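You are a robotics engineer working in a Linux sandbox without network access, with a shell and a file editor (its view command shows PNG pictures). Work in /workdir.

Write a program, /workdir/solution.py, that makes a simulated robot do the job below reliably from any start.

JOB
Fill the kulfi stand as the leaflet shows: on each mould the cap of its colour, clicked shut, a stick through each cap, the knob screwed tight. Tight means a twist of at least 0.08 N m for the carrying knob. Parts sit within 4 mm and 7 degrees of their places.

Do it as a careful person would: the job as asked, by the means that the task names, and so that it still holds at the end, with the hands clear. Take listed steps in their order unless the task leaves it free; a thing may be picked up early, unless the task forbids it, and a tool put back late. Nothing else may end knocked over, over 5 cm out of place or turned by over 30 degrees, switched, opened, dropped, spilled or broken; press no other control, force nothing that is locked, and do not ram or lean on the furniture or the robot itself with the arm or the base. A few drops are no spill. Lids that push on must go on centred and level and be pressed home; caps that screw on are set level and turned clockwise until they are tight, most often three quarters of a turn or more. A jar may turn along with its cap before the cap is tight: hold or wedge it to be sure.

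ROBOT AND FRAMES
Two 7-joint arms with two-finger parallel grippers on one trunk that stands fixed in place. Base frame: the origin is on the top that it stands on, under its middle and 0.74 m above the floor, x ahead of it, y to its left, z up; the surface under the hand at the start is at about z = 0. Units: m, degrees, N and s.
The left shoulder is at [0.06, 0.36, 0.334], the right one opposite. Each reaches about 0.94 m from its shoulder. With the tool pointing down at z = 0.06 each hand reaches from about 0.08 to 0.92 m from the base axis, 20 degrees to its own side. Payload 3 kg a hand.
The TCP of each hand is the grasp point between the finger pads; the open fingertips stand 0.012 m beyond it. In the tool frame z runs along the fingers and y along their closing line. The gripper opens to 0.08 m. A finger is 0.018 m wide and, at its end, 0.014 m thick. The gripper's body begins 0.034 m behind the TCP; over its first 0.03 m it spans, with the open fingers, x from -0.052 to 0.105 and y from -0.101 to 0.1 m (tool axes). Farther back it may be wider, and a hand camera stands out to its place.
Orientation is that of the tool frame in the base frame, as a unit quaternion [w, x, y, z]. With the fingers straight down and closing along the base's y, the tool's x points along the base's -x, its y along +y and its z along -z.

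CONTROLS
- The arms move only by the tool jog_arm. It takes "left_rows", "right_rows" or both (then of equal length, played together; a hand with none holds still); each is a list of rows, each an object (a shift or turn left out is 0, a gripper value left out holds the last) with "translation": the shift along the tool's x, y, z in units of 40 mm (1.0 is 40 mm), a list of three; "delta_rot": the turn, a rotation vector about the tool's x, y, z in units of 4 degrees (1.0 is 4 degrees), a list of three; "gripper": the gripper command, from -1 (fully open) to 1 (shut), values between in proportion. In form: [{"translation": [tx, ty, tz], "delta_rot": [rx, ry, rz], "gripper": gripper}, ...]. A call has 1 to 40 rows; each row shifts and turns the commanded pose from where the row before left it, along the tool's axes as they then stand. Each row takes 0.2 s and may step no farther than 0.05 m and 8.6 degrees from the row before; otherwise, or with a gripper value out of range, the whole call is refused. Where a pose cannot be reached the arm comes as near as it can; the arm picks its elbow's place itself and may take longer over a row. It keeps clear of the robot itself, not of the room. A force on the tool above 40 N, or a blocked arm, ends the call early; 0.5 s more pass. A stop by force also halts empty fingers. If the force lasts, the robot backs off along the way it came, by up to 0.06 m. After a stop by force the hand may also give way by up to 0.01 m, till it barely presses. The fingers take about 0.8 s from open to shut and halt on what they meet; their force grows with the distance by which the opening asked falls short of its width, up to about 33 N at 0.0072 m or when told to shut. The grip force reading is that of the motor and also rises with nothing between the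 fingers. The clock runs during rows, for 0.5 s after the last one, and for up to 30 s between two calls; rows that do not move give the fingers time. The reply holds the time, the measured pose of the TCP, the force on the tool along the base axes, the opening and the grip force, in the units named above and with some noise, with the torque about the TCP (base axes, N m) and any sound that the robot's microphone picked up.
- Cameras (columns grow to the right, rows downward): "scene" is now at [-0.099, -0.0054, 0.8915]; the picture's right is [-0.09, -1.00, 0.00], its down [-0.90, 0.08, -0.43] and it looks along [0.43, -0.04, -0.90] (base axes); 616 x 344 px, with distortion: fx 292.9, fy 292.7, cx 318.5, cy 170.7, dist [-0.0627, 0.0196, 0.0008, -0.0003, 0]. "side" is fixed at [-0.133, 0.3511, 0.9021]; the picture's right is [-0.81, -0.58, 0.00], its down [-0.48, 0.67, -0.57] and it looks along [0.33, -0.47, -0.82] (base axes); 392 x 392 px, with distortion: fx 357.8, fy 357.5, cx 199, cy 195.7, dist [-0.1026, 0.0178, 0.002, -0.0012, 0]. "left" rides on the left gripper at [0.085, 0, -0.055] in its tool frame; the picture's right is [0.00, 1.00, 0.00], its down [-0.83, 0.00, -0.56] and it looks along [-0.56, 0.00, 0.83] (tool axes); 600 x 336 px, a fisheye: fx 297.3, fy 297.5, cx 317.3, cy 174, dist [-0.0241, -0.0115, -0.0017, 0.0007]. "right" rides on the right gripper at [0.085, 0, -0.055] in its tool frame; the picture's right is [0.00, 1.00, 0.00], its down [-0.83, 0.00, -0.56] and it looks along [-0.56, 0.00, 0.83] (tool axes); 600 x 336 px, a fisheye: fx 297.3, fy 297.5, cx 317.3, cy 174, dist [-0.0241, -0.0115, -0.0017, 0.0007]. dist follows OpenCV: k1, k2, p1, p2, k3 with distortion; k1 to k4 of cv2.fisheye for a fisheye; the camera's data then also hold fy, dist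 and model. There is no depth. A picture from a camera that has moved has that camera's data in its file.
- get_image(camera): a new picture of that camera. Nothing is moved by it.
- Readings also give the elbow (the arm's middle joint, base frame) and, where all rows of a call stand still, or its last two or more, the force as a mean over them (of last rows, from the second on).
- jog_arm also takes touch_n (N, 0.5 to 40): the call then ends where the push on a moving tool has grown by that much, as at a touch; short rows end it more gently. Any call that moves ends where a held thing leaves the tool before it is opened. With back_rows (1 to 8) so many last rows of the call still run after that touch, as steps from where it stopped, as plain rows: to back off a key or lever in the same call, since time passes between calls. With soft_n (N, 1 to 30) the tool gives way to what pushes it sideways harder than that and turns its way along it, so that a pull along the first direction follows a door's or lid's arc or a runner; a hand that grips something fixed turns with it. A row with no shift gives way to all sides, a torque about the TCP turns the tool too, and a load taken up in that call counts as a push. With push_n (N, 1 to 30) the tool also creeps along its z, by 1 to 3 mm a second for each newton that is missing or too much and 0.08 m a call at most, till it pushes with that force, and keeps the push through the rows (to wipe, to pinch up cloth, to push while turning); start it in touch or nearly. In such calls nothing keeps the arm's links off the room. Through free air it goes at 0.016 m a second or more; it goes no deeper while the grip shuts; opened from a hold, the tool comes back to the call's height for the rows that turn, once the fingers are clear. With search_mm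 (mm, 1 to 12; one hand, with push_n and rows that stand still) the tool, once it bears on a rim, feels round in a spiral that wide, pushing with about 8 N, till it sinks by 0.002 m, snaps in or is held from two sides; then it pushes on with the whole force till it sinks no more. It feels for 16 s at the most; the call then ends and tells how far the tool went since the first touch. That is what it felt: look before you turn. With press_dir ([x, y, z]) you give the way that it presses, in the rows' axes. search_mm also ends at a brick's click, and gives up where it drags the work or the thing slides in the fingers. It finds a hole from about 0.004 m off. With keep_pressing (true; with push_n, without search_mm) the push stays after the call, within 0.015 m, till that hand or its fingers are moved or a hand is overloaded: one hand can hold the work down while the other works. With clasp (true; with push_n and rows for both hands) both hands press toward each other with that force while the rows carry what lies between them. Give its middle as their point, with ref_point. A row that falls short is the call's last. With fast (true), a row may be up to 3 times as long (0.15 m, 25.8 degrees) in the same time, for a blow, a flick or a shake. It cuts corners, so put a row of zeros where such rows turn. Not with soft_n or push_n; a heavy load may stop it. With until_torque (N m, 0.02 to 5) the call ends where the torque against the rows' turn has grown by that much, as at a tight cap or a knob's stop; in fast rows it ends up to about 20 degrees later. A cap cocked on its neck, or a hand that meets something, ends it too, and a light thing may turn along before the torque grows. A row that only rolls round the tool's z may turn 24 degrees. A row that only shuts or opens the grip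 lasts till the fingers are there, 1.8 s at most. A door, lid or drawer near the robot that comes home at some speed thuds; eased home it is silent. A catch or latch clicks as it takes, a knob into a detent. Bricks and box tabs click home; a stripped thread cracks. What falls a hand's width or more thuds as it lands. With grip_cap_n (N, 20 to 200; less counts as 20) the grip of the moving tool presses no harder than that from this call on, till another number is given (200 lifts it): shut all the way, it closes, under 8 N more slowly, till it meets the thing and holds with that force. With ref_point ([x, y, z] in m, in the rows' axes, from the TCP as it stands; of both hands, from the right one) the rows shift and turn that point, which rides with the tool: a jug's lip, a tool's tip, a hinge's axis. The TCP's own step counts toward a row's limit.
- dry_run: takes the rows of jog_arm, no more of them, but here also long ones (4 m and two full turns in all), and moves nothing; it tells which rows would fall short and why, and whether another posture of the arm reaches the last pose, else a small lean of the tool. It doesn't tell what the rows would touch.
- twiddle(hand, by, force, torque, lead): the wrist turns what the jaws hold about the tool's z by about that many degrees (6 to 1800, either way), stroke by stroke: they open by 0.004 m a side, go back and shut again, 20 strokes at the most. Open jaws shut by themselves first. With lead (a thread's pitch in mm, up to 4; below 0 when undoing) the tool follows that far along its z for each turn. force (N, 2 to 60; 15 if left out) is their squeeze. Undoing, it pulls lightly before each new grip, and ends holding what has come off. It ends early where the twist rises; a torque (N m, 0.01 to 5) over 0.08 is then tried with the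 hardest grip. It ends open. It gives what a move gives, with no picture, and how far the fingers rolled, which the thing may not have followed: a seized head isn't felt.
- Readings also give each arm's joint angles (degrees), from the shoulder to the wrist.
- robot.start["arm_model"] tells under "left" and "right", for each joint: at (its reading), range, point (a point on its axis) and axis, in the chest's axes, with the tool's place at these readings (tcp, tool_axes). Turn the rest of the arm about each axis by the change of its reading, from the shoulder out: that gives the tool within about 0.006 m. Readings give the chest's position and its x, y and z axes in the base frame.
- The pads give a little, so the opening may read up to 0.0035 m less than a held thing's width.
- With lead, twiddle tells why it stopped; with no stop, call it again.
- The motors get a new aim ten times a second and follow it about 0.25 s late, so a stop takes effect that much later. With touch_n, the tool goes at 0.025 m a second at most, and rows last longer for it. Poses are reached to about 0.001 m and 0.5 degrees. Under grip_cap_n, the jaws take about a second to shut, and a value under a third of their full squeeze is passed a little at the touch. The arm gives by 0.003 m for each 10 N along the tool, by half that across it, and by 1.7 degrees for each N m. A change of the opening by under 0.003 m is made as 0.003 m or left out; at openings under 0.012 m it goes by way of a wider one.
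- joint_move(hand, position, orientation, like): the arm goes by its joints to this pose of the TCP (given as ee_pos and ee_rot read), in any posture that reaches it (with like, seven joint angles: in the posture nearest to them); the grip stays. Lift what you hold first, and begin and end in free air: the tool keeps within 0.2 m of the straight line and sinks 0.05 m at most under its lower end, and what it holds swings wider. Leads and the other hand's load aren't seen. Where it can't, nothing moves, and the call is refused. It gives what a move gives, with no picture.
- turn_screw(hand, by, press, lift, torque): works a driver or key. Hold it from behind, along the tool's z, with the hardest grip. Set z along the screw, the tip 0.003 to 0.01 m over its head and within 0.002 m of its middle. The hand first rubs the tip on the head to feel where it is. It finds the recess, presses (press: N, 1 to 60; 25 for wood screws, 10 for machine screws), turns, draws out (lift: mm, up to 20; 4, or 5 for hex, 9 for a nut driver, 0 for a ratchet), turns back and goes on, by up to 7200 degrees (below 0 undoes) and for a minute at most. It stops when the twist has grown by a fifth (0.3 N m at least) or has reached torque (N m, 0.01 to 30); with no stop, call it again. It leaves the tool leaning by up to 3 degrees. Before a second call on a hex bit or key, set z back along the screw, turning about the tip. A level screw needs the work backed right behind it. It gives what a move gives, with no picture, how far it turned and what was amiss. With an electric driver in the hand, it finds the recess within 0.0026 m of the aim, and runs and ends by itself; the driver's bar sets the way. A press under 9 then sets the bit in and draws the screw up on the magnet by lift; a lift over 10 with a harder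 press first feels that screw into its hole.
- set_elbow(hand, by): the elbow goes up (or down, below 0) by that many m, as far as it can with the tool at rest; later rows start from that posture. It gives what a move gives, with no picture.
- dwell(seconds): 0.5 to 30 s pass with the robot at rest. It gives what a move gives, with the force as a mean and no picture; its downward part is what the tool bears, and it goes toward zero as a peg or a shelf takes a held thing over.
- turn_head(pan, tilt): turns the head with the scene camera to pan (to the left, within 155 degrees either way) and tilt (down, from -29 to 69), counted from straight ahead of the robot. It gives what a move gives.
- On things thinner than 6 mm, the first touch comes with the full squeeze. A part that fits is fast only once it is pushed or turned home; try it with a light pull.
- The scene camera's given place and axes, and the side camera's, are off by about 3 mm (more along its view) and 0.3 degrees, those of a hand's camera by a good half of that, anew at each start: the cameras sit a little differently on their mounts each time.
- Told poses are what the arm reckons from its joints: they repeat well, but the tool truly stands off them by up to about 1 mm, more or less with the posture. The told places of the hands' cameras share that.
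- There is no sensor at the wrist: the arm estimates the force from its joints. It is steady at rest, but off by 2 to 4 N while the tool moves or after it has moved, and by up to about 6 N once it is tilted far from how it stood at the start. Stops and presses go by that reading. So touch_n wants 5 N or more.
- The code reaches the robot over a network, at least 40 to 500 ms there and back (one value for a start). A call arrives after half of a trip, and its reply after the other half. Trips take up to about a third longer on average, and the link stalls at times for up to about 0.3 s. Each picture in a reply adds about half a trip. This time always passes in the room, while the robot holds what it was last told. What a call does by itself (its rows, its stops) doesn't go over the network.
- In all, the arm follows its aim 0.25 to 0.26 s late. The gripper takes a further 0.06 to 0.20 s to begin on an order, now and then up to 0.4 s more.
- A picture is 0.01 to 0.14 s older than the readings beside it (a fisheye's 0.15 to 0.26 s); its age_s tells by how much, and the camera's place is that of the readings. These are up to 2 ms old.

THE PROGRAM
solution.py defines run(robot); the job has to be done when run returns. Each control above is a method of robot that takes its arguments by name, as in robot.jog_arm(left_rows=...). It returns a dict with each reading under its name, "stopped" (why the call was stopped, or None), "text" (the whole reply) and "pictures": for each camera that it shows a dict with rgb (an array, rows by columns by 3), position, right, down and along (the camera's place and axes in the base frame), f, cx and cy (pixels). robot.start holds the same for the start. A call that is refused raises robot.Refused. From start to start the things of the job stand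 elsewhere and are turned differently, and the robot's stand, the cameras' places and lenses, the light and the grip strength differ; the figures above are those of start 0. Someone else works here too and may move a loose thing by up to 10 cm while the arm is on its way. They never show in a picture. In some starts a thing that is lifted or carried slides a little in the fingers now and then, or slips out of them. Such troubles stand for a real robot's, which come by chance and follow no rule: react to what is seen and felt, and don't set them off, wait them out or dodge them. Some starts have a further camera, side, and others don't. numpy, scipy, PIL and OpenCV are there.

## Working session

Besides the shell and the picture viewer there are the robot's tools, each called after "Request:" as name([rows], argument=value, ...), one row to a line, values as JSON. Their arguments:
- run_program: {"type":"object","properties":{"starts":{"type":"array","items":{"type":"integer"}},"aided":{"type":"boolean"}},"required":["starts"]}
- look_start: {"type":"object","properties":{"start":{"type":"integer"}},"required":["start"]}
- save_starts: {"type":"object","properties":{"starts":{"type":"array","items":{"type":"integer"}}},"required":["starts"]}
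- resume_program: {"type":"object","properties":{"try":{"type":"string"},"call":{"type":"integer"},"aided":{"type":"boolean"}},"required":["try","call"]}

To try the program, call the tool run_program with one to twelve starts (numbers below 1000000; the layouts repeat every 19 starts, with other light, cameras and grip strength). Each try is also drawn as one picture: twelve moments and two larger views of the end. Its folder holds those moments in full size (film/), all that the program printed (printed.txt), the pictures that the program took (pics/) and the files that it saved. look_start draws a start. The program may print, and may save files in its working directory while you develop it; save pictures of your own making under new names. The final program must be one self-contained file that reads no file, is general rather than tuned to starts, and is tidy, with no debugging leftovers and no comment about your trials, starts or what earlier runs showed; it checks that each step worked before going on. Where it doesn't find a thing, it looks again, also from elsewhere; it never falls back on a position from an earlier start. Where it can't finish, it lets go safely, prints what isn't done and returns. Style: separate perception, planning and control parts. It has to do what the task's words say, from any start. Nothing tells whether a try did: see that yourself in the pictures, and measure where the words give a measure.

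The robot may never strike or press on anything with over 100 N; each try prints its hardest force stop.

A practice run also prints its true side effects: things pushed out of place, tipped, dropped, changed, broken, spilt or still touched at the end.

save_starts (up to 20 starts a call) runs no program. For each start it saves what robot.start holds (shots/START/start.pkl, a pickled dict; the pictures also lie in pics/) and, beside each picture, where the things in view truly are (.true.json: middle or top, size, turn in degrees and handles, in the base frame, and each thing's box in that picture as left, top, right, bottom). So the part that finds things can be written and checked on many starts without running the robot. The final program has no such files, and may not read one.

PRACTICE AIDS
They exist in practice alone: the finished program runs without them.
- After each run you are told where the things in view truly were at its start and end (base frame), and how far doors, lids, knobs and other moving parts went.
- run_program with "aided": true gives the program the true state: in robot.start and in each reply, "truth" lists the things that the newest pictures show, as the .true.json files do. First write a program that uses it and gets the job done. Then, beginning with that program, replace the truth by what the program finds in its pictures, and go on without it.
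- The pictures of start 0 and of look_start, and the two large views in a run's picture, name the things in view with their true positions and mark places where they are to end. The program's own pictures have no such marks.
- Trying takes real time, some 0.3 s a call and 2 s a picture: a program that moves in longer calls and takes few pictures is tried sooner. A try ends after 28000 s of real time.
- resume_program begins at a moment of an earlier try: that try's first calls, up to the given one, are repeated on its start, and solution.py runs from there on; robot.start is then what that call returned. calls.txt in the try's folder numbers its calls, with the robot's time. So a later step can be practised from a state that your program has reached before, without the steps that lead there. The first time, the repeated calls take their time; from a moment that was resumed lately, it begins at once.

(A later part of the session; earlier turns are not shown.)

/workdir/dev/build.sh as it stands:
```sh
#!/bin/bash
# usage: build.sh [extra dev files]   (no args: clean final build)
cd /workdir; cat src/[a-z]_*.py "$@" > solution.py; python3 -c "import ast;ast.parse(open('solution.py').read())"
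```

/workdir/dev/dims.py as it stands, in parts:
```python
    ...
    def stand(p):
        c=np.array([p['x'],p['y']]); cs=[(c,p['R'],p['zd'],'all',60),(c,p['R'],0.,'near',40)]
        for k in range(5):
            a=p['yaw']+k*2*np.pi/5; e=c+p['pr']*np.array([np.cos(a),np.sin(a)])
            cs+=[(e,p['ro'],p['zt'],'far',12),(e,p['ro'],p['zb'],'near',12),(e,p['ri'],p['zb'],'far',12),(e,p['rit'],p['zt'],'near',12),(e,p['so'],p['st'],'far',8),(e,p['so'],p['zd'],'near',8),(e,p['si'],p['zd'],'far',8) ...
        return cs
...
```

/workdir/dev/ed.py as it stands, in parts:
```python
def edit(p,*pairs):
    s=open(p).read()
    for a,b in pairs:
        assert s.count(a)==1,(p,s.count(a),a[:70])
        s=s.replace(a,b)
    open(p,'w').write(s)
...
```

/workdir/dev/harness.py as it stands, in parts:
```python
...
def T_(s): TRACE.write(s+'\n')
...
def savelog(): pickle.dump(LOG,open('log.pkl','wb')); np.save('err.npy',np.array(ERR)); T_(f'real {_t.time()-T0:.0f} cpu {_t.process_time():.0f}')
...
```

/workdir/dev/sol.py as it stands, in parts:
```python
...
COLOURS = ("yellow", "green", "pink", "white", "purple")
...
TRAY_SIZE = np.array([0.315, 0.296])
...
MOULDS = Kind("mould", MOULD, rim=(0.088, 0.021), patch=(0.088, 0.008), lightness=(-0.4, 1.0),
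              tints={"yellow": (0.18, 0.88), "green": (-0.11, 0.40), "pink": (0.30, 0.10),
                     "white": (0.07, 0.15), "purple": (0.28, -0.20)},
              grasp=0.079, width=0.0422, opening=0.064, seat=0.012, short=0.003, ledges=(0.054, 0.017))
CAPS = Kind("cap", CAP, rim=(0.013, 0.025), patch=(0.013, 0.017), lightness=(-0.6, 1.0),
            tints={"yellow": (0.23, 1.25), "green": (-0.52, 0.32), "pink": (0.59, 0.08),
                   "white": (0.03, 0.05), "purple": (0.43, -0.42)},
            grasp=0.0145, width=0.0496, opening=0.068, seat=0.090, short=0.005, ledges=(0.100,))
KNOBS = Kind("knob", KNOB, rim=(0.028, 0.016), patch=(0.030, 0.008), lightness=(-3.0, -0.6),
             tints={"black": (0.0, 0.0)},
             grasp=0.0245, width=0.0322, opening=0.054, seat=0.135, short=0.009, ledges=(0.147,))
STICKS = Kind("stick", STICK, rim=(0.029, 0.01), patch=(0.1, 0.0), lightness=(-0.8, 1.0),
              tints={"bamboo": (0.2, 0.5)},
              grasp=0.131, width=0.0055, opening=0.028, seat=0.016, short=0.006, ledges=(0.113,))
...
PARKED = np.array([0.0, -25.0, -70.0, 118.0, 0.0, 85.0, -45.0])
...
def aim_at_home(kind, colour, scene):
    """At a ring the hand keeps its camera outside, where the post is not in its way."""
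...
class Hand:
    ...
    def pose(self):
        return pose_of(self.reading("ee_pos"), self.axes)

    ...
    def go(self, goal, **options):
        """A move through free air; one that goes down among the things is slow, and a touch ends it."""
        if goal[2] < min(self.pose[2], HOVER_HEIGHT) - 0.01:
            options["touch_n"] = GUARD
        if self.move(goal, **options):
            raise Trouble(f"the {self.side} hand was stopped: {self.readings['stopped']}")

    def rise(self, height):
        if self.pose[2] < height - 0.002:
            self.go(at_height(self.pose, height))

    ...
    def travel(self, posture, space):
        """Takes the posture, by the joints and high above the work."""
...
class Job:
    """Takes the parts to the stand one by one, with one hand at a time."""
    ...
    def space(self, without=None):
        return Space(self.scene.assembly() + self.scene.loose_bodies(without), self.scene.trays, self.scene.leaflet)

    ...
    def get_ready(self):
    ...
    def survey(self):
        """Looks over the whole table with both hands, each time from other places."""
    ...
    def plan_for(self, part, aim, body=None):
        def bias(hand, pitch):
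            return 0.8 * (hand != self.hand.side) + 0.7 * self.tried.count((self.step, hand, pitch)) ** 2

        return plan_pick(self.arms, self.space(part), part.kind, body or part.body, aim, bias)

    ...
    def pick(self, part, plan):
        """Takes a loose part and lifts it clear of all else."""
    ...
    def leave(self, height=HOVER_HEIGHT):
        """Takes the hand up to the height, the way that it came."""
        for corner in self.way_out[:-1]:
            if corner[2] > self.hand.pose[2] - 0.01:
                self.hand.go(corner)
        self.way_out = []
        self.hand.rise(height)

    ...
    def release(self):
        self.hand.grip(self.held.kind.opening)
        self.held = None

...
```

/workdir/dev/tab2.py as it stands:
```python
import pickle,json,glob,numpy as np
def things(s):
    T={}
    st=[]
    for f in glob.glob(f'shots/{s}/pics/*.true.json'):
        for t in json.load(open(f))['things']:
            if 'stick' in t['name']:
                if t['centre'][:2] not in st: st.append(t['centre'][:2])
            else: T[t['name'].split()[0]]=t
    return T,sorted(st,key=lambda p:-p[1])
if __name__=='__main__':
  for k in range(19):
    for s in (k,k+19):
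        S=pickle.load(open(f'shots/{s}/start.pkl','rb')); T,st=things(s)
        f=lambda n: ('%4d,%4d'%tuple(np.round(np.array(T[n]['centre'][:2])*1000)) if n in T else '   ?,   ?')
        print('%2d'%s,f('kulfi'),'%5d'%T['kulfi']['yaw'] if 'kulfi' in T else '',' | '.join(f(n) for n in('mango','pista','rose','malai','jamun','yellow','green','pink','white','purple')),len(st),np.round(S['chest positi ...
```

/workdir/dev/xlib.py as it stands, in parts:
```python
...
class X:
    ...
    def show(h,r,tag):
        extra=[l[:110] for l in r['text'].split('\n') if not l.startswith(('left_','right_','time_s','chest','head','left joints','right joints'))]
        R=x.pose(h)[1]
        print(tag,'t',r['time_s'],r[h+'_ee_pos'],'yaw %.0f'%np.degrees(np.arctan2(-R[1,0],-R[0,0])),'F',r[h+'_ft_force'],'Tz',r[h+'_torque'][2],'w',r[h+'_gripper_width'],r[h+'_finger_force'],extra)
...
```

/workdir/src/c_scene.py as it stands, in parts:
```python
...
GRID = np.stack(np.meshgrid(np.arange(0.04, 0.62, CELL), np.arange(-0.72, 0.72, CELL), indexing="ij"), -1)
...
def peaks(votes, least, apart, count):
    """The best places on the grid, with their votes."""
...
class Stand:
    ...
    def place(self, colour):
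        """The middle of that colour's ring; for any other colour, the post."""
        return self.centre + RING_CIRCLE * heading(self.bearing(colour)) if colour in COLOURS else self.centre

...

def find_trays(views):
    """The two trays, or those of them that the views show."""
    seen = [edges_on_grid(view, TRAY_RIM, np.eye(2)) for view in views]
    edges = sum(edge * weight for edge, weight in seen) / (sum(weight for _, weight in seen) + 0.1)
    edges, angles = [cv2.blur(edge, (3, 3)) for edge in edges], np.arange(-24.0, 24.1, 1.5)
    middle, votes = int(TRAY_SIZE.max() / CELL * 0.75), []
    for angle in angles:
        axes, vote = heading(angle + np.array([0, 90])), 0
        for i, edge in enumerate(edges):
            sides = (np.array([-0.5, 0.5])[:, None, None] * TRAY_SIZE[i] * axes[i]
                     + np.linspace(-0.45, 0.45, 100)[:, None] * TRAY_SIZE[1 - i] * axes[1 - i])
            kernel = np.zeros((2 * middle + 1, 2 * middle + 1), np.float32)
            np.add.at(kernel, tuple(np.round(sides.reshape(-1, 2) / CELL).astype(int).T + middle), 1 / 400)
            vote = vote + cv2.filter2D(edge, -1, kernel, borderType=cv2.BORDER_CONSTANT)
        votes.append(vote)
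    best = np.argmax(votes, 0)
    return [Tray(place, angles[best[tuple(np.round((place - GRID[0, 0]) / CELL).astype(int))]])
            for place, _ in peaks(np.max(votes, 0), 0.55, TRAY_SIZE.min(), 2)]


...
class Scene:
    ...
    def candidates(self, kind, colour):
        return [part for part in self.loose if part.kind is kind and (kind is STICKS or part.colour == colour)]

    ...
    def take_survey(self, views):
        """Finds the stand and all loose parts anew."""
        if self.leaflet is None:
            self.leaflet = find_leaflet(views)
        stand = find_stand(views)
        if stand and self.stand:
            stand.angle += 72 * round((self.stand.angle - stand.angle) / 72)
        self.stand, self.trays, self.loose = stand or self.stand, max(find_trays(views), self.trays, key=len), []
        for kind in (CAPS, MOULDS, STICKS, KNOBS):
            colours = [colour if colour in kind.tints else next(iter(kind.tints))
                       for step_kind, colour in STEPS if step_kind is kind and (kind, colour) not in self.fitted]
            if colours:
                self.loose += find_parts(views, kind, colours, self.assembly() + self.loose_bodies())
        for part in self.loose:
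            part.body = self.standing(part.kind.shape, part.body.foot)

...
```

View /workdir/dev/a.png

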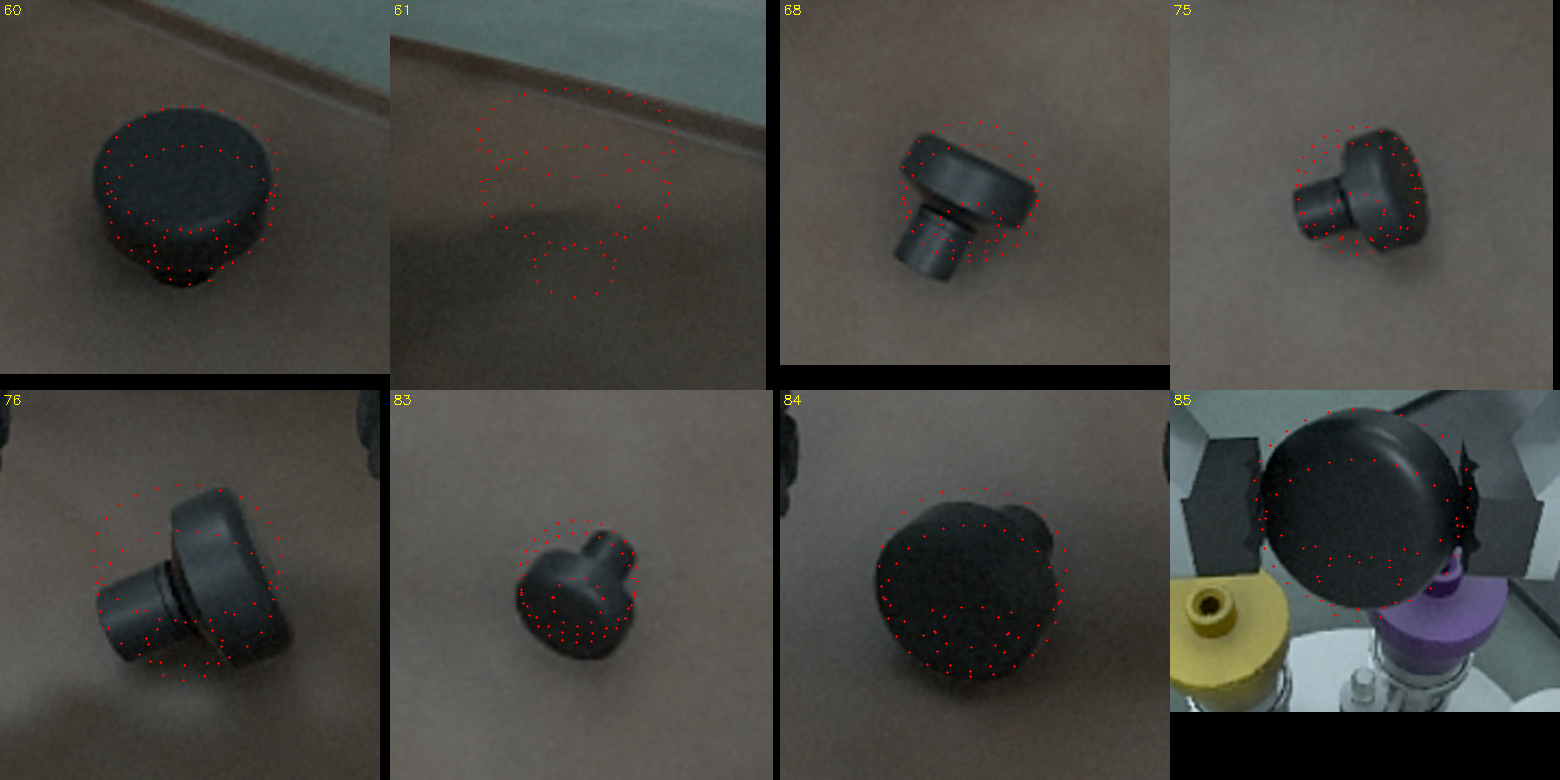

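```bash
cd /workdir; cat dev/ed.py; cat dev/t3.py; cat dev/e11.py | head -40; python3 - <<'E'
import pickle
T=pickle.load(open('runs/029_start40/end_truth.pkl','rb'))
for t in T: print(t)
E
```

```text
def edit(p,*pairs):
    s=open(p).read()
    for a,b in pairs:
        assert s.count(a)==1,(p,s.count(a),a[:70])
        s=s.replace(a,b)
    open(p,'w').write(s)
def between(p,a,b,new):
    s=open(p).read(); i=s.index(a); j=s.index(b,i) if b else len(s)
    open(p,'w').write(s[:i]+new+s[j:])
from vt import *
from tab2 import things
names=dict(mango=0,pista=1,rose=2,malai=3,jamun=4)
ROOM=pickle.load(open('/workdir/dev/room.pkl','rb'))
def truth_scene(s):
    T,st=things(s); sc=Scene(); sc.stand=Stand(np.array(T['kulfi']['centre'][:2]),(T['kulfi']['yaw']-90-144)%72+144.)
    for n,k in names.items(): sc.loose.append(Part(MOULDS,COLOURS[k],upright(MOULD,T[n]['centre'],T[n]['foot_top_z'][0])))
    for n in COLOURS: sc.loose.append(Part(CAPS,n,upright(CAP,T[n]['centre'],0.004)))
    y,p=np.array(T['yellow']['centre']),np.array(T['pink']['centre']); sc.loose.append(Part(KNOBS,'black',upright(KNOB,y+0.1035*unit(y-p),0.004)))
    for x in st: sc.loose.append(Part(STICKS,'bamboo',upright(STICK,x,0.004)))
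    if s in ROOM: sc.trays=[Tray(*t) for t in ROOM[s][0]]; sc.leaflet=ROOM[s][1]
    else:
        a=T['yellow']['yaw']+90; c=y[:2]+0.015*heading(a)-0.018*heading(a+90)
        sc.trays=[Tray(c,a),Tray(np.array([0.372,c[1]+0.597]),0.)]; sc.leaflet=np.array([0.552,c[1]+0.295])
    return sc
def arms_of(s):
    S=pickle.load(open(f'shots/{s}/start.pkl','rb'))
    arms={h:Arm(S['arm_model'][h],np.array(S['chest position'])) for h in HANDS}
    for h,o in(('left','right'),('right','left')): arms[h].neighbours+=arms[o].capsules(PARKED)
    return arms
def space_of(sc,part=None): return Space(sc.assembly()+sc.loose_bodies(part),sc.trays,sc.leaflet)
if __name__=='__main__':
  for s in map(int,sys.argv[1:]):
    sc=truth_scene(s); arms=arms_of(s)
    use='right'; out=[]; t=time.time()
    for kind,c in STEPS:
        part=sc.candidates(kind,c)[0]; sp=space_of(sc,part)
        pl=plan_pick(arms,sp,kind,part.body,aim_at_home(kind,c,sc),lambda h,p:0.8*(h!=use))
        if pl is None: out.append('NONE')
        else:
            use=pl.hand; ok=plan_travel(arms[use],PARKED,pl.posture,sp) is not None
            out.append('%s%s:%.1f%s'%(use[0],'%+d'%pl.pose[4] if pl.pose[4] else '',pl.cost,'s'*int(pl.sidestep.any())+('' if ok else '!T')))
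        sc.loose.remove(part); sc.fitted.append((kind,c))
    print(s,' '.join(out[:5]),'|',' '.join(out[5:10]),'|',out[10],'|',' '.join(out[11:]),'%.0fs'%(time.time()-t),flush=True)

def run(robot):
    import re
    job=Job(robot); job.get_ready(); job.use('left'); hand=job.hand
    sp=Space(leaflet=np.array([0.6,-0.05]))
    hand.hop(np.array([[33,2,2,107,16,95,33],[33,27,29,92,-14,72,17],[36,46,49,78,-34,46,-3]],float))
    hand.grip(0.068)
    hand.go([0.264,-0.463,0.2,-90,-26])
    def dry(goal):
        start=hand.pose; over=at_height(goal,0.2)
        poses=np.vstack([hand.arm.way(start,over,3),hand.arm.way(over,np.array(goal,float),10)])
        position,axes=start[:3],hand.axes; rows=[]
        for pose,na in zip(poses,tool_axes(poses)):
            turn=Rotation.from_matrix(axes.T@na).as_rotvec(degrees=True)
            rows.append({"translation":((pose[:3]-position)@axes/0.04).tolist(),"delta_rot":(turn/4).tolist()}); position,axes=pose[:3],na
        t=robot.dry_run(left_rows=rows)['text']
        return t
    print(dry([0.264,-0.463,0.02,-90,-26]))
    def short(t):
        m=re.findall(r'row (\d+): ([^;]*); short by ([\d.]+)',t)
        return f"{m[-1][2]}{m[-1][1][-4:]}" if m else 'ok'
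    for yaw,pitch in ((-90,-26),(-90,-14),(-90,0),(-105,-26),(-75,-26)):
        print('yaw',yaw,'pitch',pitch)
        for y in (-0.36,-0.41,-0.46,-0.50):
            print(y,[short(dry([x,y,0.02,yaw,pitch])) for x in (0.21,0.23,0.25,0.265,0.28,0.30)])
{'name': 'kulfi stand', 'centre': [0.364, -0.094, 0.074], 'size': [0.184, 0.184, 0.147], 'yaw': 162.0, 'tilt': 0, 'foot_top_z': [0.0, 0.147]}
{'name': 'mango mould', 'centre': [0.312, -0.056, 0.056], 'size': [0.042, 0.042, 0.088], 'yaw': -107.0, 'tilt': 0, 'foot_top_z': [0.012, 0.1]}
{'name': 'bamboo stick', 'centre': [0.313, -0.055, 0.086], 'size': [0.006, 0.006, 0.14], 'yaw': -81.0, 'tilt': 0, 'foot_top_z': [0.016, 0.156]}
{'name': 'pista mould', 'centre': [0.313, -0.131, 0.056], 'size': [0.042, 0.042, 0.088], 'yaw': -94.0, 'tilt': 0, 'foot_top_z': [0.012, 0.1]}
{'name': 'bamboo stick', 'centre': [0.429, -0.094, 0.086], 'size': [0.006, 0.006, 0.14], 'yaw': -45.0, 'tilt': 1, 'foot_top_z': [0.016, 0.156]}
{'name': 'rose mould', 'centre': [0.384, -0.154, 0.056], 'size': [0.042, 0.042, 0.088], 'yaw': -84.0, 'tilt': 0, 'foot_top_z': [0.012, 0.1]}
{'name': 'bamboo stick', 'centre': [0.451, -0.393, 0.074], 'size': [0.006, 0.006, 0.14], 'yaw': -90.0, 'tilt': 0, 'foot_top_z': [0.004, 0.144]}
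{'name': 'malai mould', 'centre': [0.428, -0.094, 0.056], 'size': [0.042, 0.042, 0.088], 'yaw': -77.0, 'tilt': 0, 'foot_top_z': [0.012, 0.1]}
{'name': 'bamboo stick', 'centre': [0.385, -0.154, 0.086], 'size': [0.006, 0.006, 0.14], 'yaw': -87.0, 'tilt': 0, 'foot_top_z': [0.016, 0.156]}
{'name': 'jamun mould', 'centre': [0.244, 0.227, 0.021], 'size': [0.042, 0.042, 0.088], 'yaw': -143.0, 'tilt': 83, 'foot_top_z': [-0.011, 0.054]}
{'name': 'bamboo stick', 'centre': [0.313, -0.131, 0.086], 'size': [0.006, 0.006, 0.14], 'yaw': -99.0, 'tilt': 0, 'foot_top_z': [0.016, 0.156]}
{'name': 'yellow mould cap', 'centre': [0.312, -0.056, 0.102], 'size': [0.05, 0.05, 0.023], 'yaw': -86.0, 'tilt': 0, 'foot_top_z': [0.09, 0.113]}
{'name': 'green mould cap', 'centre': [0.313, -0.131, 0.102], 'size': [0.05, 0.05, 0.023], 'yaw': 161.0, 'tilt': 0, 'foot_top_z': [0.09, 0.113]}
{'name': 'pink mould cap', 'centre': [0.384, -0.154, 0.102], 'size': [0.05, 0.05, 0.023], 'yaw': -102.0, 'tilt': 0, 'foot_top_z': [0.09, 0.113]}
{'name': 'white mould cap', 'centre': [0.428, -0.094, 0.102], 'size': [0.05, 0.05, 0.023], 'yaw': -41.0, 'tilt': 0, 'foot_top_z': [0.09, 0.113]}
{'name': 'purple mould cap', 'centre': [0.265, -0.462, 0.016], 'size': [0.05, 0.05, 0.023], 'yaw': -90.0, 'tilt': 0, 'foot_top_z': [0.004, 0.027]}
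```

```bash
cd /workdir; export OMP_NUM_THREADS=1 OPENBLAS_NUM_THREADS=1; cp -r src dev/src_029; python3 - <<'E'
import sys; sys.path.insert(0,'dev')
from ed import *
edit('src/c_scene.py',
('''def find_trays(views):
    """The two trays, or those of them that the views show."""''','''def find_trays(views, stand):
    """The trays on either side of the stand, or those of them that the views show."""'''),
('''    best = np.argmax(votes, 0)
''','''    best, aside = np.argmax(votes, 0), np.abs(GRID[..., 1] - stand.centre[1]) > 0.17
'''),
('''peaks(np.max(votes, 0), 0.55, TRAY_SIZE.min(), 2)]''','''peaks(np.max(votes, 0) * aside, 0.35, TRAY_SIZE.min(), 2)]'''),
('''        self.stand, self.trays, self.loose = stand or self.stand, max(find_trays(views), self.trays, key=len), []
''','''        self.stand, self.loose = stand or self.stand, []
        if self.stand:
            self.trays = max(find_trays(views, self.stand), self.trays, key=len)
'''))
E
cat > dev/e12.py <<'E'

def run(robot):
    job=Job(robot)
    try:
        job.get_ready(); job.survey()
        rng=np.random.default_rng(int(abs(job.scene.stand.centre[1])*1e4+job.hands['left'].mount[0]*1e7))
        cs=list(rng.permutation(COLOURS)); cc=list(rng.permutation(COLOURS))
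        for kind,colour in [(MOULDS,c) for c in cs[:3]]+[(CAPS,c) for c in cc[:3]]+[(KNOBS,'black'),(STICKS,cs[0]),(STICKS,cs[1])]:
            TAG[0]=colour+'-'+kind.name; T_('== '+TAG[0]); job.step=(kind,colour)
            try:
                cands=job.scene.candidates(kind,colour)
                if not cands: continue
                part=cands[rng.integers(len(cands))]; foot=part.body.foot.copy()
                plan=job.plan_for(part,aim_at_home(kind,colour,job.scene))
                if not plan: continue
                job.pick(part,plan); h=job.hand; p=h.pose
                mode=rng.integers(3); share=rng.uniform(0,1)
                if kind is STICKS and mode==0: mode=1
                if mode>0: p[:2]+=share*(job.scene.stand.place(colour)-p[:2])*(0.8 if mode==1 else 0.3)
                if mode==2: p[4]=rng.uniform(25,45)
                try: h.go(p)
                except Trouble: pass
                T_(f'DROP {TAG[0]} mode {mode} from {h.pose.round(3)}')
                job.release(); h.rise(0.3)
            except Trouble as t:
                with suppress(Trouble):
                    if job.held: job.release()
                    job.leave()
        TAG[0]='fallen'; job.survey(); job.survey()
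        job.hand.travel(PARKED,job.space())
        r=robot.get_image(camera='scene'); pickle.dump(r.get('truth'),open('end_truth.pkl','wb')); cv2.imwrite('end.png',np.asarray(r['pictures']['scene']['rgb'])[...,::-1])
    finally: savelog()
E
dev/build.sh dev/harness.py dev/e12.py
```

```text
(no output)
```

Request:
run_program(starts=[20,22,24,25,28,31,38,41,44,47], aided=true)

```text
start 20: the program ran to its end; ended at 368 s after 218 calls; force stops 0; side effects: none; picture: runs/030_start20/film.png
truly, at the start (base frame, m): kulfi stand middle [0.401, 0.002, 0.074], turned -172.0 degrees; mango mould middle [0.303, 0.215, 0.048], turned -90.0 degrees; bamboo stick middle [0.453, -0.205, 0.074], turned -95.0 degrees; pista mould middle [0.443, 0.375, 0.048], turned -90.0 degrees; bamboo stick middle [0.449, -0.255, 0.074], turned -95.0 degrees; rose mould middle [0.378, 0.285, 0.048], turned -90.0 degrees; bamboo stick middle [0.444, -0.305, 0.074], turned -95.0 degrees; malai mould middle [0.401, 0.177, 0.048], turned 103.0 degrees; bamboo stick middle [0.44, -0.355, 0.074], turned -95.0 degrees; jamun mould middle [0.162, 0.248, 0.044], turned -23.0 degrees; bamboo stick middle [0.436, -0.404, 0.074], turned -95.0 degrees; yellow mould cap middle [0.346, -0.276, 0.016], turned -95.0 degrees; green mould cap middle [0.256, -0.273, 0.016], turned -95.0 degrees; pink mould cap middle [0.359, -0.192, 0.016], turned -95.0 degrees; white mould cap middle [0.269, -0.189, 0.016], turned -95.0 degrees; purple mould cap middle [0.254, -0.359, 0.016], turned -95.0 degrees
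truly, at the end (base frame, m): kulfi stand middle [0.401, 0.002, 0.074], turned -172.0 degrees; mango mould middle [0.314, 0.193, 0.021], turned -104.0 degrees; bamboo stick middle [0.508, -0.303, 0.013], turned -143.0 degrees; pista mould middle [0.43, 0.305, 0.048], turned -90.0 degrees; bamboo stick middle [0.449, -0.255, 0.074], turned -95.0 degrees; rose mould middle [0.378, 0.285, 0.048], turned -90.0 degrees; bamboo stick middle [0.444, -0.305, 0.074], turned -95.0 degrees; malai mould middle [0.401, 0.177, 0.048], turned 103.0 degrees; bamboo stick middle [0.489, -0.236, 0.012], turned -104.0 degrees; jamun mould middle [0.162, 0.248, 0.044], turned -23.0 degrees; bamboo stick middle [0.436, -0.405, 0.074], turned -95.0 degrees; yellow mould cap middle [0.347, -0.277, 0.016], turned -95.0 degrees; green mould cap middle [0.256, -0.274, 0.016], turned -95.0 degrees; pink mould cap middle [0.363, -0.182, 0.016], turned -95.0 degrees; white mould cap middle [0.268, -0.188, 0.016], turned -94.0 degrees; purple mould cap middle [0.355, -0.251, 0.028], turned -170.0 degrees

start 22: the program ran to its end; ended at 424 s after 217 calls; force stops 0; side effects: none; picture: runs/030_start22/film.png
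truly, at the start (base frame, m): kulfi stand middle [0.401, -0.057, 0.074], turned -78.0 degrees; mango mould middle [0.288, 0.137, 0.048], turned -87.0 degrees; bamboo stick middle [0.459, -0.258, 0.074], turned -88.0 degrees; pista mould middle [0.419, 0.304, 0.048], turned -87.0 degrees; bamboo stick middle [0.461, -0.308, 0.074], turned -88.0 degrees; rose mould middle [0.359, 0.211, 0.048], turned -87.0 degrees; bamboo stick middle [0.462, -0.358, 0.074], turned -88.0 degrees; malai mould middle [0.425, 0.135, 0.048], turned -46.0 degrees; bamboo stick middle [0.463, -0.408, 0.074], turned -88.0 degrees; jamun mould middle [0.289, 0.252, 0.048], turned -43.0 degrees; bamboo stick middle [0.465, -0.458, 0.074], turned -88.0 degrees; yellow mould cap middle [0.361, -0.341, 0.016], turned -88.0 degrees; green mould cap middle [0.272, -0.349, 0.016], turned -88.0 degrees; pink mould cap middle [0.364, -0.256, 0.016], turned -88.0 degrees; white mould cap middle [0.274, -0.264, 0.016], turned -88.0 degrees; purple mould cap middle [0.279, -0.434, 0.016], turned -88.0 degrees
truly, at the end (base frame, m): kulfi stand middle [0.401, -0.057, 0.074], turned -78.0 degrees; mango mould middle [0.287, 0.137, 0.048], turned -87.0 degrees; bamboo stick middle [0.459, -0.259, 0.074], turned -88.0 degrees; pista mould middle [0.419, 0.304, 0.048], turned -87.0 degrees; bamboo stick middle [0.461, -0.309, 0.074], turned -88.0 degrees; rose mould middle [0.359, 0.211, 0.048], turned -87.0 degrees; bamboo stick middle [0.458, -0.333, 0.007], turned -122.0 degrees; malai mould middle [0.425, 0.135, 0.048], turned -46.0 degrees; bamboo stick middle [0.463, -0.408, 0.074], turned -88.0 degrees; jamun mould middle [0.289, 0.252, 0.048], turned -43.0 degrees; bamboo stick middle [0.36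, -0.329, 0.02], turned -27.0 degrees; yellow mould cap middle [0.348, -0.261, 0.026], turned -88.0 degrees; green mould cap middle [0.272, -0.347, 0.016], turned -86.0 degrees; pink mould cap middle [0.364, -0.256, 0.016], turned -88.0 degrees; white mould cap middle [0.3, -0.286, 0.016], turned 88.0 degrees; purple mould cap middle [0.279, -0.434, 0.016], turned -88.0 degrees

start 24: the program ran to its end; ended at 380 s after 217 calls; force stops 0; side effects: none; picture: runs/030_start24/film.png
truly, at the start (base frame, m): kulfi stand middle [0.423, 0.021, 0.074], turned 101.0 degrees; mango mould middle [0.299, 0.209, 0.048], turned -87.0 degrees; bamboo stick middle [0.437, -0.196, 0.074], turned -90.0 degrees; pista mould middle [0.432, 0.375, 0.048], turned -87.0 degrees; bamboo stick middle [0.436, -0.246, 0.074], turned -90.0 degrees; rose mould middle [0.371, 0.282, 0.048], turned -87.0 degrees; bamboo stick middle [0.436, -0.296, 0.074], turned -90.0 degrees; malai mould middle [0.476, 0.178, 0.048], turned -129.0 degrees; bamboo stick middle [0.436, -0.346, 0.074], turned -90.0 degrees; jamun mould middle [0.258, 0.427, 0.048], turned -124.0 degrees; bamboo stick middle [0.436, -0.396, 0.074], turned -90.0 degrees; yellow mould cap middle [0.336, -0.276, 0.016], turned -90.0 degrees; green mould cap middle [0.246, -0.281, 0.016], turned -90.0 degrees; pink mould cap middle [0.342, -0.191, 0.016], turned -90.0 degrees; white mould cap middle [0.252, -0.196, 0.016], turned -90.0 degrees; purple mould cap middle [0.251, -0.366, 0.016], turned -90.0 degrees
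truly, at the end (base frame, m): kulfi stand middle [0.423, 0.021, 0.074], turned 101.0 degrees; mango mould middle [0.299, 0.208, 0.048], turned -88.0 degrees; bamboo stick middle [0.486, -0.228, 0.012], turned 31.0 degrees; pista mould middle [0.432, 0.375, 0.048], turned -87.0 degrees; bamboo stick middle [0.436, -0.246, 0.074], turned -90.0 degrees; rose mould middle [0.369, 0.278, 0.048], turned -88.0 degrees; bamboo stick middle [0.436, -0.296, 0.074], turned -90.0 degrees; malai mould middle [0.476, 0.178, 0.048], turned -129.0 degrees; bamboo stick middle [0.436, -0.347, 0.074], turned -90.0 degrees; jamun mould middle [0.38, 0.184, 0.048], turned -124.0 degrees; bamboo stick middle [0.406, -0.332, 0.007], turned 36.0 degrees; yellow mould cap middle [0.337, -0.273, 0.016], turned -88.0 degrees; green mould cap middle [0.342, -0.094, 0.012], turned -91.0 degrees; pink mould cap middle [0.349, -0.183, 0.016], turned -90.0 degrees; white mould cap middle [0.252, -0.196, 0.016], turned -90.0 degrees; purple mould cap middle [0.35, -0.33, 0.016], turned 131.0 degrees

start 25: the program ran to its end; ended at 353 s after 202 calls; force stops 0; side effects: none; picture: runs/030_start25/film.png
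truly, at the start (base frame, m): kulfi stand middle [0.387, 0.016, 0.074], turned 117.0 degrees; mango mould middle [0.303, 0.215, 0.048], turned -90.0 degrees; bamboo stick middle [0.417, -0.196, 0.074], turned -79.0 degrees; pista mould middle [0.443, 0.375, 0.048], turned -90.0 degrees; bamboo stick middle [0.426, -0.245, 0.074], turned -79.0 degrees; rose mould middle [0.378, 0.285, 0.048], turned -90.0 degrees; bamboo stick middle [0.435, -0.294, 0.074], turned -79.0 degrees; malai mould middle [0.403, 0.185, 0.048], turned 91.0 degrees; bamboo stick middle [0.444, -0.343, 0.074], turned -79.0 degrees; jamun mould middle [0.243, 0.376, 0.048], turned -34.0 degrees; bamboo stick middle [0.454, -0.392, 0.074], turned -79.0 degrees; yellow mould cap middle [0.333, -0.293, 0.016], turned -79.0 degrees; green mould cap middle [0.246, -0.314, 0.016], turned -79.0 degrees; pink mould cap middle [0.322, -0.208, 0.016], turned -79.0 degrees; white mould cap middle [0.235, -0.23, 0.016], turned -79.0 degrees; purple mould cap middle [0.266, -0.397, 0.016], turned -79.0 degrees
truly, at the end (base frame, m): kulfi stand middle [0.387, 0.016, 0.074], turned 117.0 degrees; mango mould middle [0.303, 0.215, 0.048], turned -90.0 degrees; bamboo stick middle [0.349, -0.124, 0.011], turned 31.0 degrees; pista mould middle [0.427, 0.302, 0.021], turned -41.0 degrees; bamboo stick middle [0.479, -0.238, 0.013], turned -139.0 degrees; rose mould middle [0.334, 0.413, 0.021], turned 138.0 degrees; bamboo stick middle [0.435, -0.294, 0.074], turned -79.0 degrees; malai mould middle [0.357, 0.215, 0.021], turned 47.0 degrees; bamboo stick middle [0.444, -0.343, 0.074], turned -79.0 degrees; jamun mould middle [0.243, 0.376, 0.048], turned -34.0 degrees; bamboo stick middle [0.454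, -0.392, 0.074], turned -79.0 degrees; yellow mould cap middle [0.333, -0.293, 0.016], turned -79.0 degrees; green mould cap middle [0.261, -0.274, 0.016], turned -79.0 degrees; pink mould cap middle [0.322, -0.208, 0.016], turned -79.0 degrees; white mould cap middle [0.235, -0.23, 0.016], turned -79.0 degrees; purple mould cap middle [0.283, -0.355, 0.016], turned -79.0 degrees

start 28: the program ran to its end; ended at 406 s after 217 calls; force stops 0; side effects: ku jamun cap on the floor; picture: runs/030_start28/film.png
truly, at the start (base frame, m): kulfi stand middle [0.421, 0.008, 0.074], turned -83.0 degrees; mango mould middle [0.296, 0.194, 0.048], turned -87.0 degrees; bamboo stick middle [0.414, -0.183, 0.074], turned -83.0 degrees; pista mould middle [0.428, 0.361, 0.048], turned -87.0 degrees; bamboo stick middle [0.419, -0.232, 0.074], turned -83.0 degrees; rose mould middle [0.367, 0.267, 0.048], turned -87.0 degrees; bamboo stick middle [0.425, -0.282, 0.074], turned -83.0 degrees; malai mould middle [0.461, 0.167, 0.048], turned 63.0 degrees; bamboo stick middle [0.431, -0.332, 0.074], turned -83.0 degrees; jamun mould middle [0.241, 0.344, 0.048], turned 160.0 degrees; bamboo stick middle [0.436, -0.381, 0.074], turned -83.0 degrees; yellow mould cap middle [0.323, -0.273, 0.016], turned -83.0 degrees; green mould cap middle [0.235, -0.289, 0.016], turned -83.0 degrees; pink mould cap middle [0.319, -0.188, 0.016], turned -83.0 degrees; white mould cap middle [0.23, -0.204, 0.016], turned -83.0 degrees; purple mould cap middle [0.249, -0.373, 0.016], turned -83.0 degrees
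truly, at the end (base frame, m): kulfi stand middle [0.421, 0.008, 0.074], turned -83.0 degrees; mango mould middle [0.322, 0.11, 0.044], turned -87.0 degrees; bamboo stick middle [0.414, -0.182, 0.074], turned -82.0 degrees; pista mould middle [0.428, 0.361, 0.048], turned -87.0 degrees; bamboo stick middle [0.412, -0.097, 0.009], turned -155.0 degrees; rose mould middle [0.368, 0.267, 0.048], turned -87.0 degrees; bamboo stick middle [0.425, -0.282, 0.074], turned -83.0 degrees; malai mould middle [0.461, 0.167, 0.048], turned 63.0 degrees; bamboo stick middle [0.488, -0.08, 0.012], turned -65.0 degrees; jamun mould middle [0.241, 0.344, 0.048], turned 160.0 degrees; bamboo stick middle [0.436, -0.381, 0.074], turned -83.0 degrees; yellow mould cap middle [0.323, -0.271, 0.016], turned -82.0 degrees; green mould cap middle [0.235, -0.289, 0.016], turned -83.0 degrees; pink mould cap middle [0.319, -0.188, 0.016], turned -83.0 degrees; white mould cap middle [0.251, -0.226, 0.016], turned -85.0 degrees; purple mould cap middle [0.089, 0.425, -0.728], turned 143.0 degrees

start 31: the program ran to its end; ended at 425 s after 222 calls; force stops 0; side effects: none; picture: runs/030_start31/film.png
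truly, at the start (base frame, m): kulfi stand middle [0.34, 0.064, 0.074], turned -70.0 degrees; mango mould middle [0.303, 0.265, 0.048], turned -90.0 degrees; bamboo stick middle [0.423, -0.142, 0.074], turned -91.0 degrees; pista mould middle [0.443, 0.425, 0.048], turned -90.0 degrees; bamboo stick middle [0.422, -0.192, 0.074], turned -91.0 degrees; rose mould middle [0.378, 0.335, 0.048], turned -90.0 degrees; bamboo stick middle [0.422, -0.242, 0.074], turned -91.0 degrees; malai mould middle [0.463, 0.255, 0.048], turned -90.0 degrees; bamboo stick middle [0.421, -0.292, 0.074], turned -91.0 degrees; jamun mould middle [0.321, 0.473, 0.048], turned -13.0 degrees; bamboo stick middle [0.421, -0.342, 0.074], turned -91.0 degrees; yellow mould cap middle [0.322, -0.221, 0.016], turned -91.0 degrees; green mould cap middle [0.232, -0.225, 0.016], turned -91.0 degrees; pink mould cap middle [0.328, -0.136, 0.016], turned -91.0 degrees; white mould cap middle [0.238, -0.14, 0.016], turned -91.0 degrees; purple mould cap middle [0.236, -0.31, 0.016], turned -91.0 degrees
truly, at the end (base frame, m): kulfi stand middle [0.34, 0.064, 0.074], turned -70.0 degrees; mango mould middle [0.303, 0.265, 0.048], turned -90.0 degrees; bamboo stick middle [0.423, -0.142, 0.074], turned -91.0 degrees; pista mould middle [0.442, 0.427, 0.048], turned -89.0 degrees; bamboo stick middle [0.284, -0.084, 0.014], turned 149.0 degrees; rose mould middle [0.365, 0.282, 0.021], turned -103.0 degrees; bamboo stick middle [0.422, -0.242, 0.074], turned -91.0 degrees; malai mould middle [0.439, 0.227, 0.026], turned -49.0 degrees; bamboo stick middle [0.406, -0.248, 0.007], turned -130.0 degrees; jamun mould middle [0.321, 0.473, 0.048], turned -13.0 degrees; bamboo stick middle [0.421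, -0.342, 0.074], turned -91.0 degrees; yellow mould cap middle [0.322, -0.222, 0.016], turned -91.0 degrees; green mould cap middle [0.232, -0.225, 0.016], turned -91.0 degrees; pink mould cap middle [0.329, -0.123, 0.016], turned -95.0 degrees; white mould cap middle [0.238, -0.14, 0.016], turned -91.0 degrees; purple mould cap middle [0.298, -0.285, 0.016], turned -90.0 degrees

start 38: the program ran to its end; ended at 380 s after 221 calls; force stops 0; side effects: none; picture: runs/030_start38/film.png
truly, at the start (base frame, m): kulfi stand middle [0.342, -0.079, 0.074], turned -169.0 degrees; mango mould middle [0.303, 0.115, 0.048], turned -90.0 degrees; bamboo stick middle [0.426, -0.292, 0.074], turned -83.0 degrees; pista mould middle [0.443, 0.275, 0.048], turned -90.0 degrees; bamboo stick middle [0.432, -0.341, 0.074], turned -83.0 degrees; rose mould middle [0.378, 0.185, 0.048], turned -90.0 degrees; bamboo stick middle [0.439, -0.391, 0.074], turned -83.0 degrees; malai mould middle [0.448, 0.115, 0.048], turned 121.0 degrees; bamboo stick middle [0.445, -0.441, 0.074], turned -83.0 degrees; jamun mould middle [0.164, 0.201, 0.044], turned 107.0 degrees; bamboo stick middle [0.451, -0.49, 0.074], turned -83.0 degrees; yellow mould cap middle [0.337, -0.384, 0.016], turned -83.0 degrees; green mould cap middle [0.248, -0.4, 0.016], turned -83.0 degrees; pink mould cap middle [0.331, -0.299, 0.016], turned -83.0 degrees; white mould cap middle [0.243, -0.315, 0.016], turned -83.0 degrees; purple mould cap middle [0.264, -0.483, 0.016], turned -83.0 degrees
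truly, at the end (base frame, m): kulfi stand middle [0.342, -0.079, 0.074], turned -169.0 degrees; mango mould middle [0.303, 0.115, 0.048], turned -90.0 degrees; bamboo stick middle [0.46, -0.228, 0.014], turned 147.0 degrees; pista mould middle [0.495, 0.247, 0.021], turned -148.0 degrees; bamboo stick middle [0.523, -0.163, 0.003], turned 25.0 degrees; rose mould middle [0.427, 0.2, 0.021], turned -80.0 degrees; bamboo stick middle [0.441, -0.391, 0.074], turned -83.0 degrees; malai mould middle [0.407, 0.138, 0.021], turned -85.0 degrees; bamboo stick middle [0.445, -0.441, 0.074], turned -83.0 degrees; jamun mould middle [0.164, 0.201, 0.044], turned 107.0 degrees; bamboo stick middle [0.451, -0.49, 0.074], turned -83.0 degrees; yellow mould cap middle [0.296, -0.428, 0.016], turned -33.0 degrees; green mould cap middle [0.247, -0.399, 0.016], turned -83.0 degrees; pink mould cap middle [0.337, -0.303, 0.016], turned -117.0 degrees; white mould cap middle [0.243, -0.315, 0.016], turned -83.0 degrees; purple mould cap middle [0.311, -0.465, 0.016], turned -97.0 degrees

start 41: the program ran to its end; ended at 401 s after 219 calls; force stops 0; side effects: none; picture: runs/030_start41/film.png
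truly, at the start (base frame, m): kulfi stand middle [0.401, -0.057, 0.074], turned -78.0 degrees; mango mould middle [0.288, 0.137, 0.048], turned -87.0 degrees; bamboo stick middle [0.459, -0.258, 0.074], turned -88.0 degrees; pista mould middle [0.419, 0.304, 0.048], turned -87.0 degrees; bamboo stick middle [0.461, -0.308, 0.074], turned -88.0 degrees; rose mould middle [0.359, 0.211, 0.048], turned -87.0 degrees; bamboo stick middle [0.462, -0.358, 0.074], turned -88.0 degrees; malai mould middle [0.425, 0.135, 0.048], turned -46.0 degrees; bamboo stick middle [0.464, -0.408, 0.074], turned -88.0 degrees; jamun mould middle [0.289, 0.252, 0.048], turned -43.0 degrees; bamboo stick middle [0.465, -0.458, 0.074], turned -88.0 degrees; yellow mould cap middle [0.362, -0.341, 0.016], turned -88.0 degrees; green mould cap middle [0.272, -0.349, 0.016], turned -88.0 degrees; pink mould cap middle [0.364, -0.256, 0.016], turned -88.0 degrees; white mould cap middle [0.274, -0.264, 0.016], turned -88.0 degrees; purple mould cap middle [0.279, -0.434, 0.016], turned -88.0 degrees
truly, at the end (base frame, m): kulfi stand middle [0.401, -0.057, 0.074], turned -78.0 degrees; mango mould middle [0.288, 0.137, 0.048], turned -87.0 degrees; bamboo stick middle [0.528, -0.131, 0.003], turned -21.0 degrees; pista mould middle [0.419, 0.304, 0.048], turned -87.0 degrees; bamboo stick middle [0.461, -0.308, 0.074], turned -89.0 degrees; rose mould middle [0.558, -0.031, 0.047], turned -36.0 degrees; bamboo stick middle [0.543, -0.265, 0.014], turned 88.0 degrees; malai mould middle [0.408, 0.244, 0.021], turned -91.0 degrees; bamboo stick middle [0.464, -0.408, 0.074], turned -88.0 degrees; jamun mould middle [0.289, 0.253, 0.048], turned -43.0 degrees; bamboo stick middle [0.465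, -0.458, 0.074], turned -88.0 degrees; yellow mould cap middle [0.355, -0.325, 0.016], turned -84.0 degrees; green mould cap middle [0.27, -0.348, 0.016], turned -88.0 degrees; pink mould cap middle [0.364, -0.256, 0.016], turned -88.0 degrees; white mould cap middle [0.273, -0.264, 0.016], turned -85.0 degrees; purple mould cap middle [0.279, -0.434, 0.016], turned -88.0 degrees

start 44: the program ran to its end; ended at 345 s after 218 calls; force stops 0; side effects: none; picture: runs/030_start44/film.png
truly, at the start (base frame, m): kulfi stand middle [0.387, 0.016, 0.074], turned 117.0 degrees; mango mould middle [0.303, 0.215, 0.048], turned -90.0 degrees; bamboo stick middle [0.417, -0.196, 0.074], turned -79.0 degrees; pista mould middle [0.443, 0.375, 0.048], turned -90.0 degrees; bamboo stick middle [0.426, -0.245, 0.074], turned -79.0 degrees; rose mould middle [0.378, 0.285, 0.048], turned -90.0 degrees; bamboo stick middle [0.435, -0.294, 0.074], turned -79.0 degrees; malai mould middle [0.403, 0.185, 0.048], turned 91.0 degrees; bamboo stick middle [0.444, -0.343, 0.074], turned -79.0 degrees; jamun mould middle [0.243, 0.376, 0.048], turned -34.0 degrees; bamboo stick middle [0.453, -0.393, 0.074], turned -79.0 degrees; yellow mould cap middle [0.333, -0.293, 0.016], turned -79.0 degrees; green mould cap middle [0.245, -0.315, 0.016], turned -79.0 degrees; pink mould cap middle [0.322, -0.209, 0.016], turned -79.0 degrees; white mould cap middle [0.235, -0.23, 0.016], turned -79.0 degrees; purple mould cap middle [0.266, -0.397, 0.016], turned -79.0 degrees
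truly, at the end (base frame, m): kulfi stand middle [0.387, 0.016, 0.074], turned 117.0 degrees; mango mould middle [0.316, 0.273, 0.021], turned 151.0 degrees; bamboo stick middle [0.417, -0.196, 0.074], turned -79.0 degrees; pista mould middle [0.443, 0.375, 0.048], turned -90.0 degrees; bamboo stick middle [0.543, -0.127, 0.003], turned -173.0 degrees; rose mould middle [0.504, 0.084, 0.017], turned 129.0 degrees; bamboo stick middle [0.435, -0.294, 0.074], turned -79.0 degrees; malai mould middle [0.43, 0.232, 0.021], turned 145.0 degrees; bamboo stick middle [0.401, -0.31, 0.007], turned -34.0 degrees; jamun mould middle [0.347, 0.203, 0.021], turned 169.0 degrees; bamboo stick middle [0.453, -0.393, 0.074], turned -79.0 degrees; yellow mould cap middle [0.333, -0.293, 0.016], turned -79.0 degrees; green mould cap middle [0.286, -0.308, 0.016], turned -79.0 degrees; pink mould cap middle [0.323, -0.206, 0.016], turned -79.0 degrees; white mould cap middle [0.235, -0.23, 0.016], turned -79.0 degrees; purple mould cap middle [0.269, -0.398, 0.016], turned -80.0 degrees

start 47: the program ran to its end; ended at 358 s after 222 calls; force stops 0; side effects: none; picture: runs/030_start47/film.png
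truly, at the start (base frame, m): kulfi stand middle [0.421, 0.008, 0.074], turned -83.0 degrees; mango mould middle [0.296, 0.194, 0.048], turned -87.0 degrees; bamboo stick middle [0.414, -0.182, 0.074], turned -83.0 degrees; pista mould middle [0.427, 0.361, 0.048], turned -87.0 degrees; bamboo stick middle [0.419, -0.232, 0.074], turned -83.0 degrees; rose mould middle [0.367, 0.268, 0.048], turned -87.0 degrees; bamboo stick middle [0.425, -0.282, 0.074], turned -83.0 degrees; malai mould middle [0.461, 0.167, 0.048], turned 63.0 degrees; bamboo stick middle [0.431, -0.331, 0.074], turned -83.0 degrees; jamun mould middle [0.241, 0.344, 0.048], turned 160.0 degrees; bamboo stick middle [0.437, -0.381, 0.074], turned -83.0 degrees; yellow mould cap middle [0.324, -0.273, 0.016], turned -83.0 degrees; green mould cap middle [0.235, -0.289, 0.016], turned -83.0 degrees; pink mould cap middle [0.319, -0.188, 0.016], turned -83.0 degrees; white mould cap middle [0.23, -0.204, 0.016], turned -83.0 degrees; purple mould cap middle [0.249, -0.372, 0.016], turned -83.0 degrees
truly, at the end (base frame, m): kulfi stand middle [0.421, 0.008, 0.074], turned -83.0 degrees; mango mould middle [0.296, 0.193, 0.048], turned -87.0 degrees; bamboo stick middle [0.329, -0.226, 0.007], turned 33.0 degrees; pista mould middle [0.42, 0.354, 0.021], turned -124.0 degrees; bamboo stick middle [0.42, -0.232, 0.074], turned -85.0 degrees; rose mould middle [0.369, 0.268, 0.048], turned -87.0 degrees; bamboo stick middle [0.425, -0.281, 0.074], turned -78.0 degrees; malai mould middle [0.461, 0.167, 0.048], turned 63.0 degrees; bamboo stick middle [0.431, -0.331, 0.074], turned -83.0 degrees; jamun mould middle [0.296, 0.274, 0.021], turned -37.0 degrees; bamboo stick middle [0.41, -0.253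, 0.031], turned -57.0 degrees; yellow mould cap middle [0.327, -0.276, 0.016], turned -85.0 degrees; green mould cap middle [0.235, -0.289, 0.016], turned -83.0 degrees; pink mould cap middle [0.332, -0.175, 0.016], turned -83.0 degrees; white mould cap middle [0.231, -0.207, 0.016], turned -80.0 degrees; purple mould cap middle [0.307, -0.272, 0.026], turned -89.0 degrees
```

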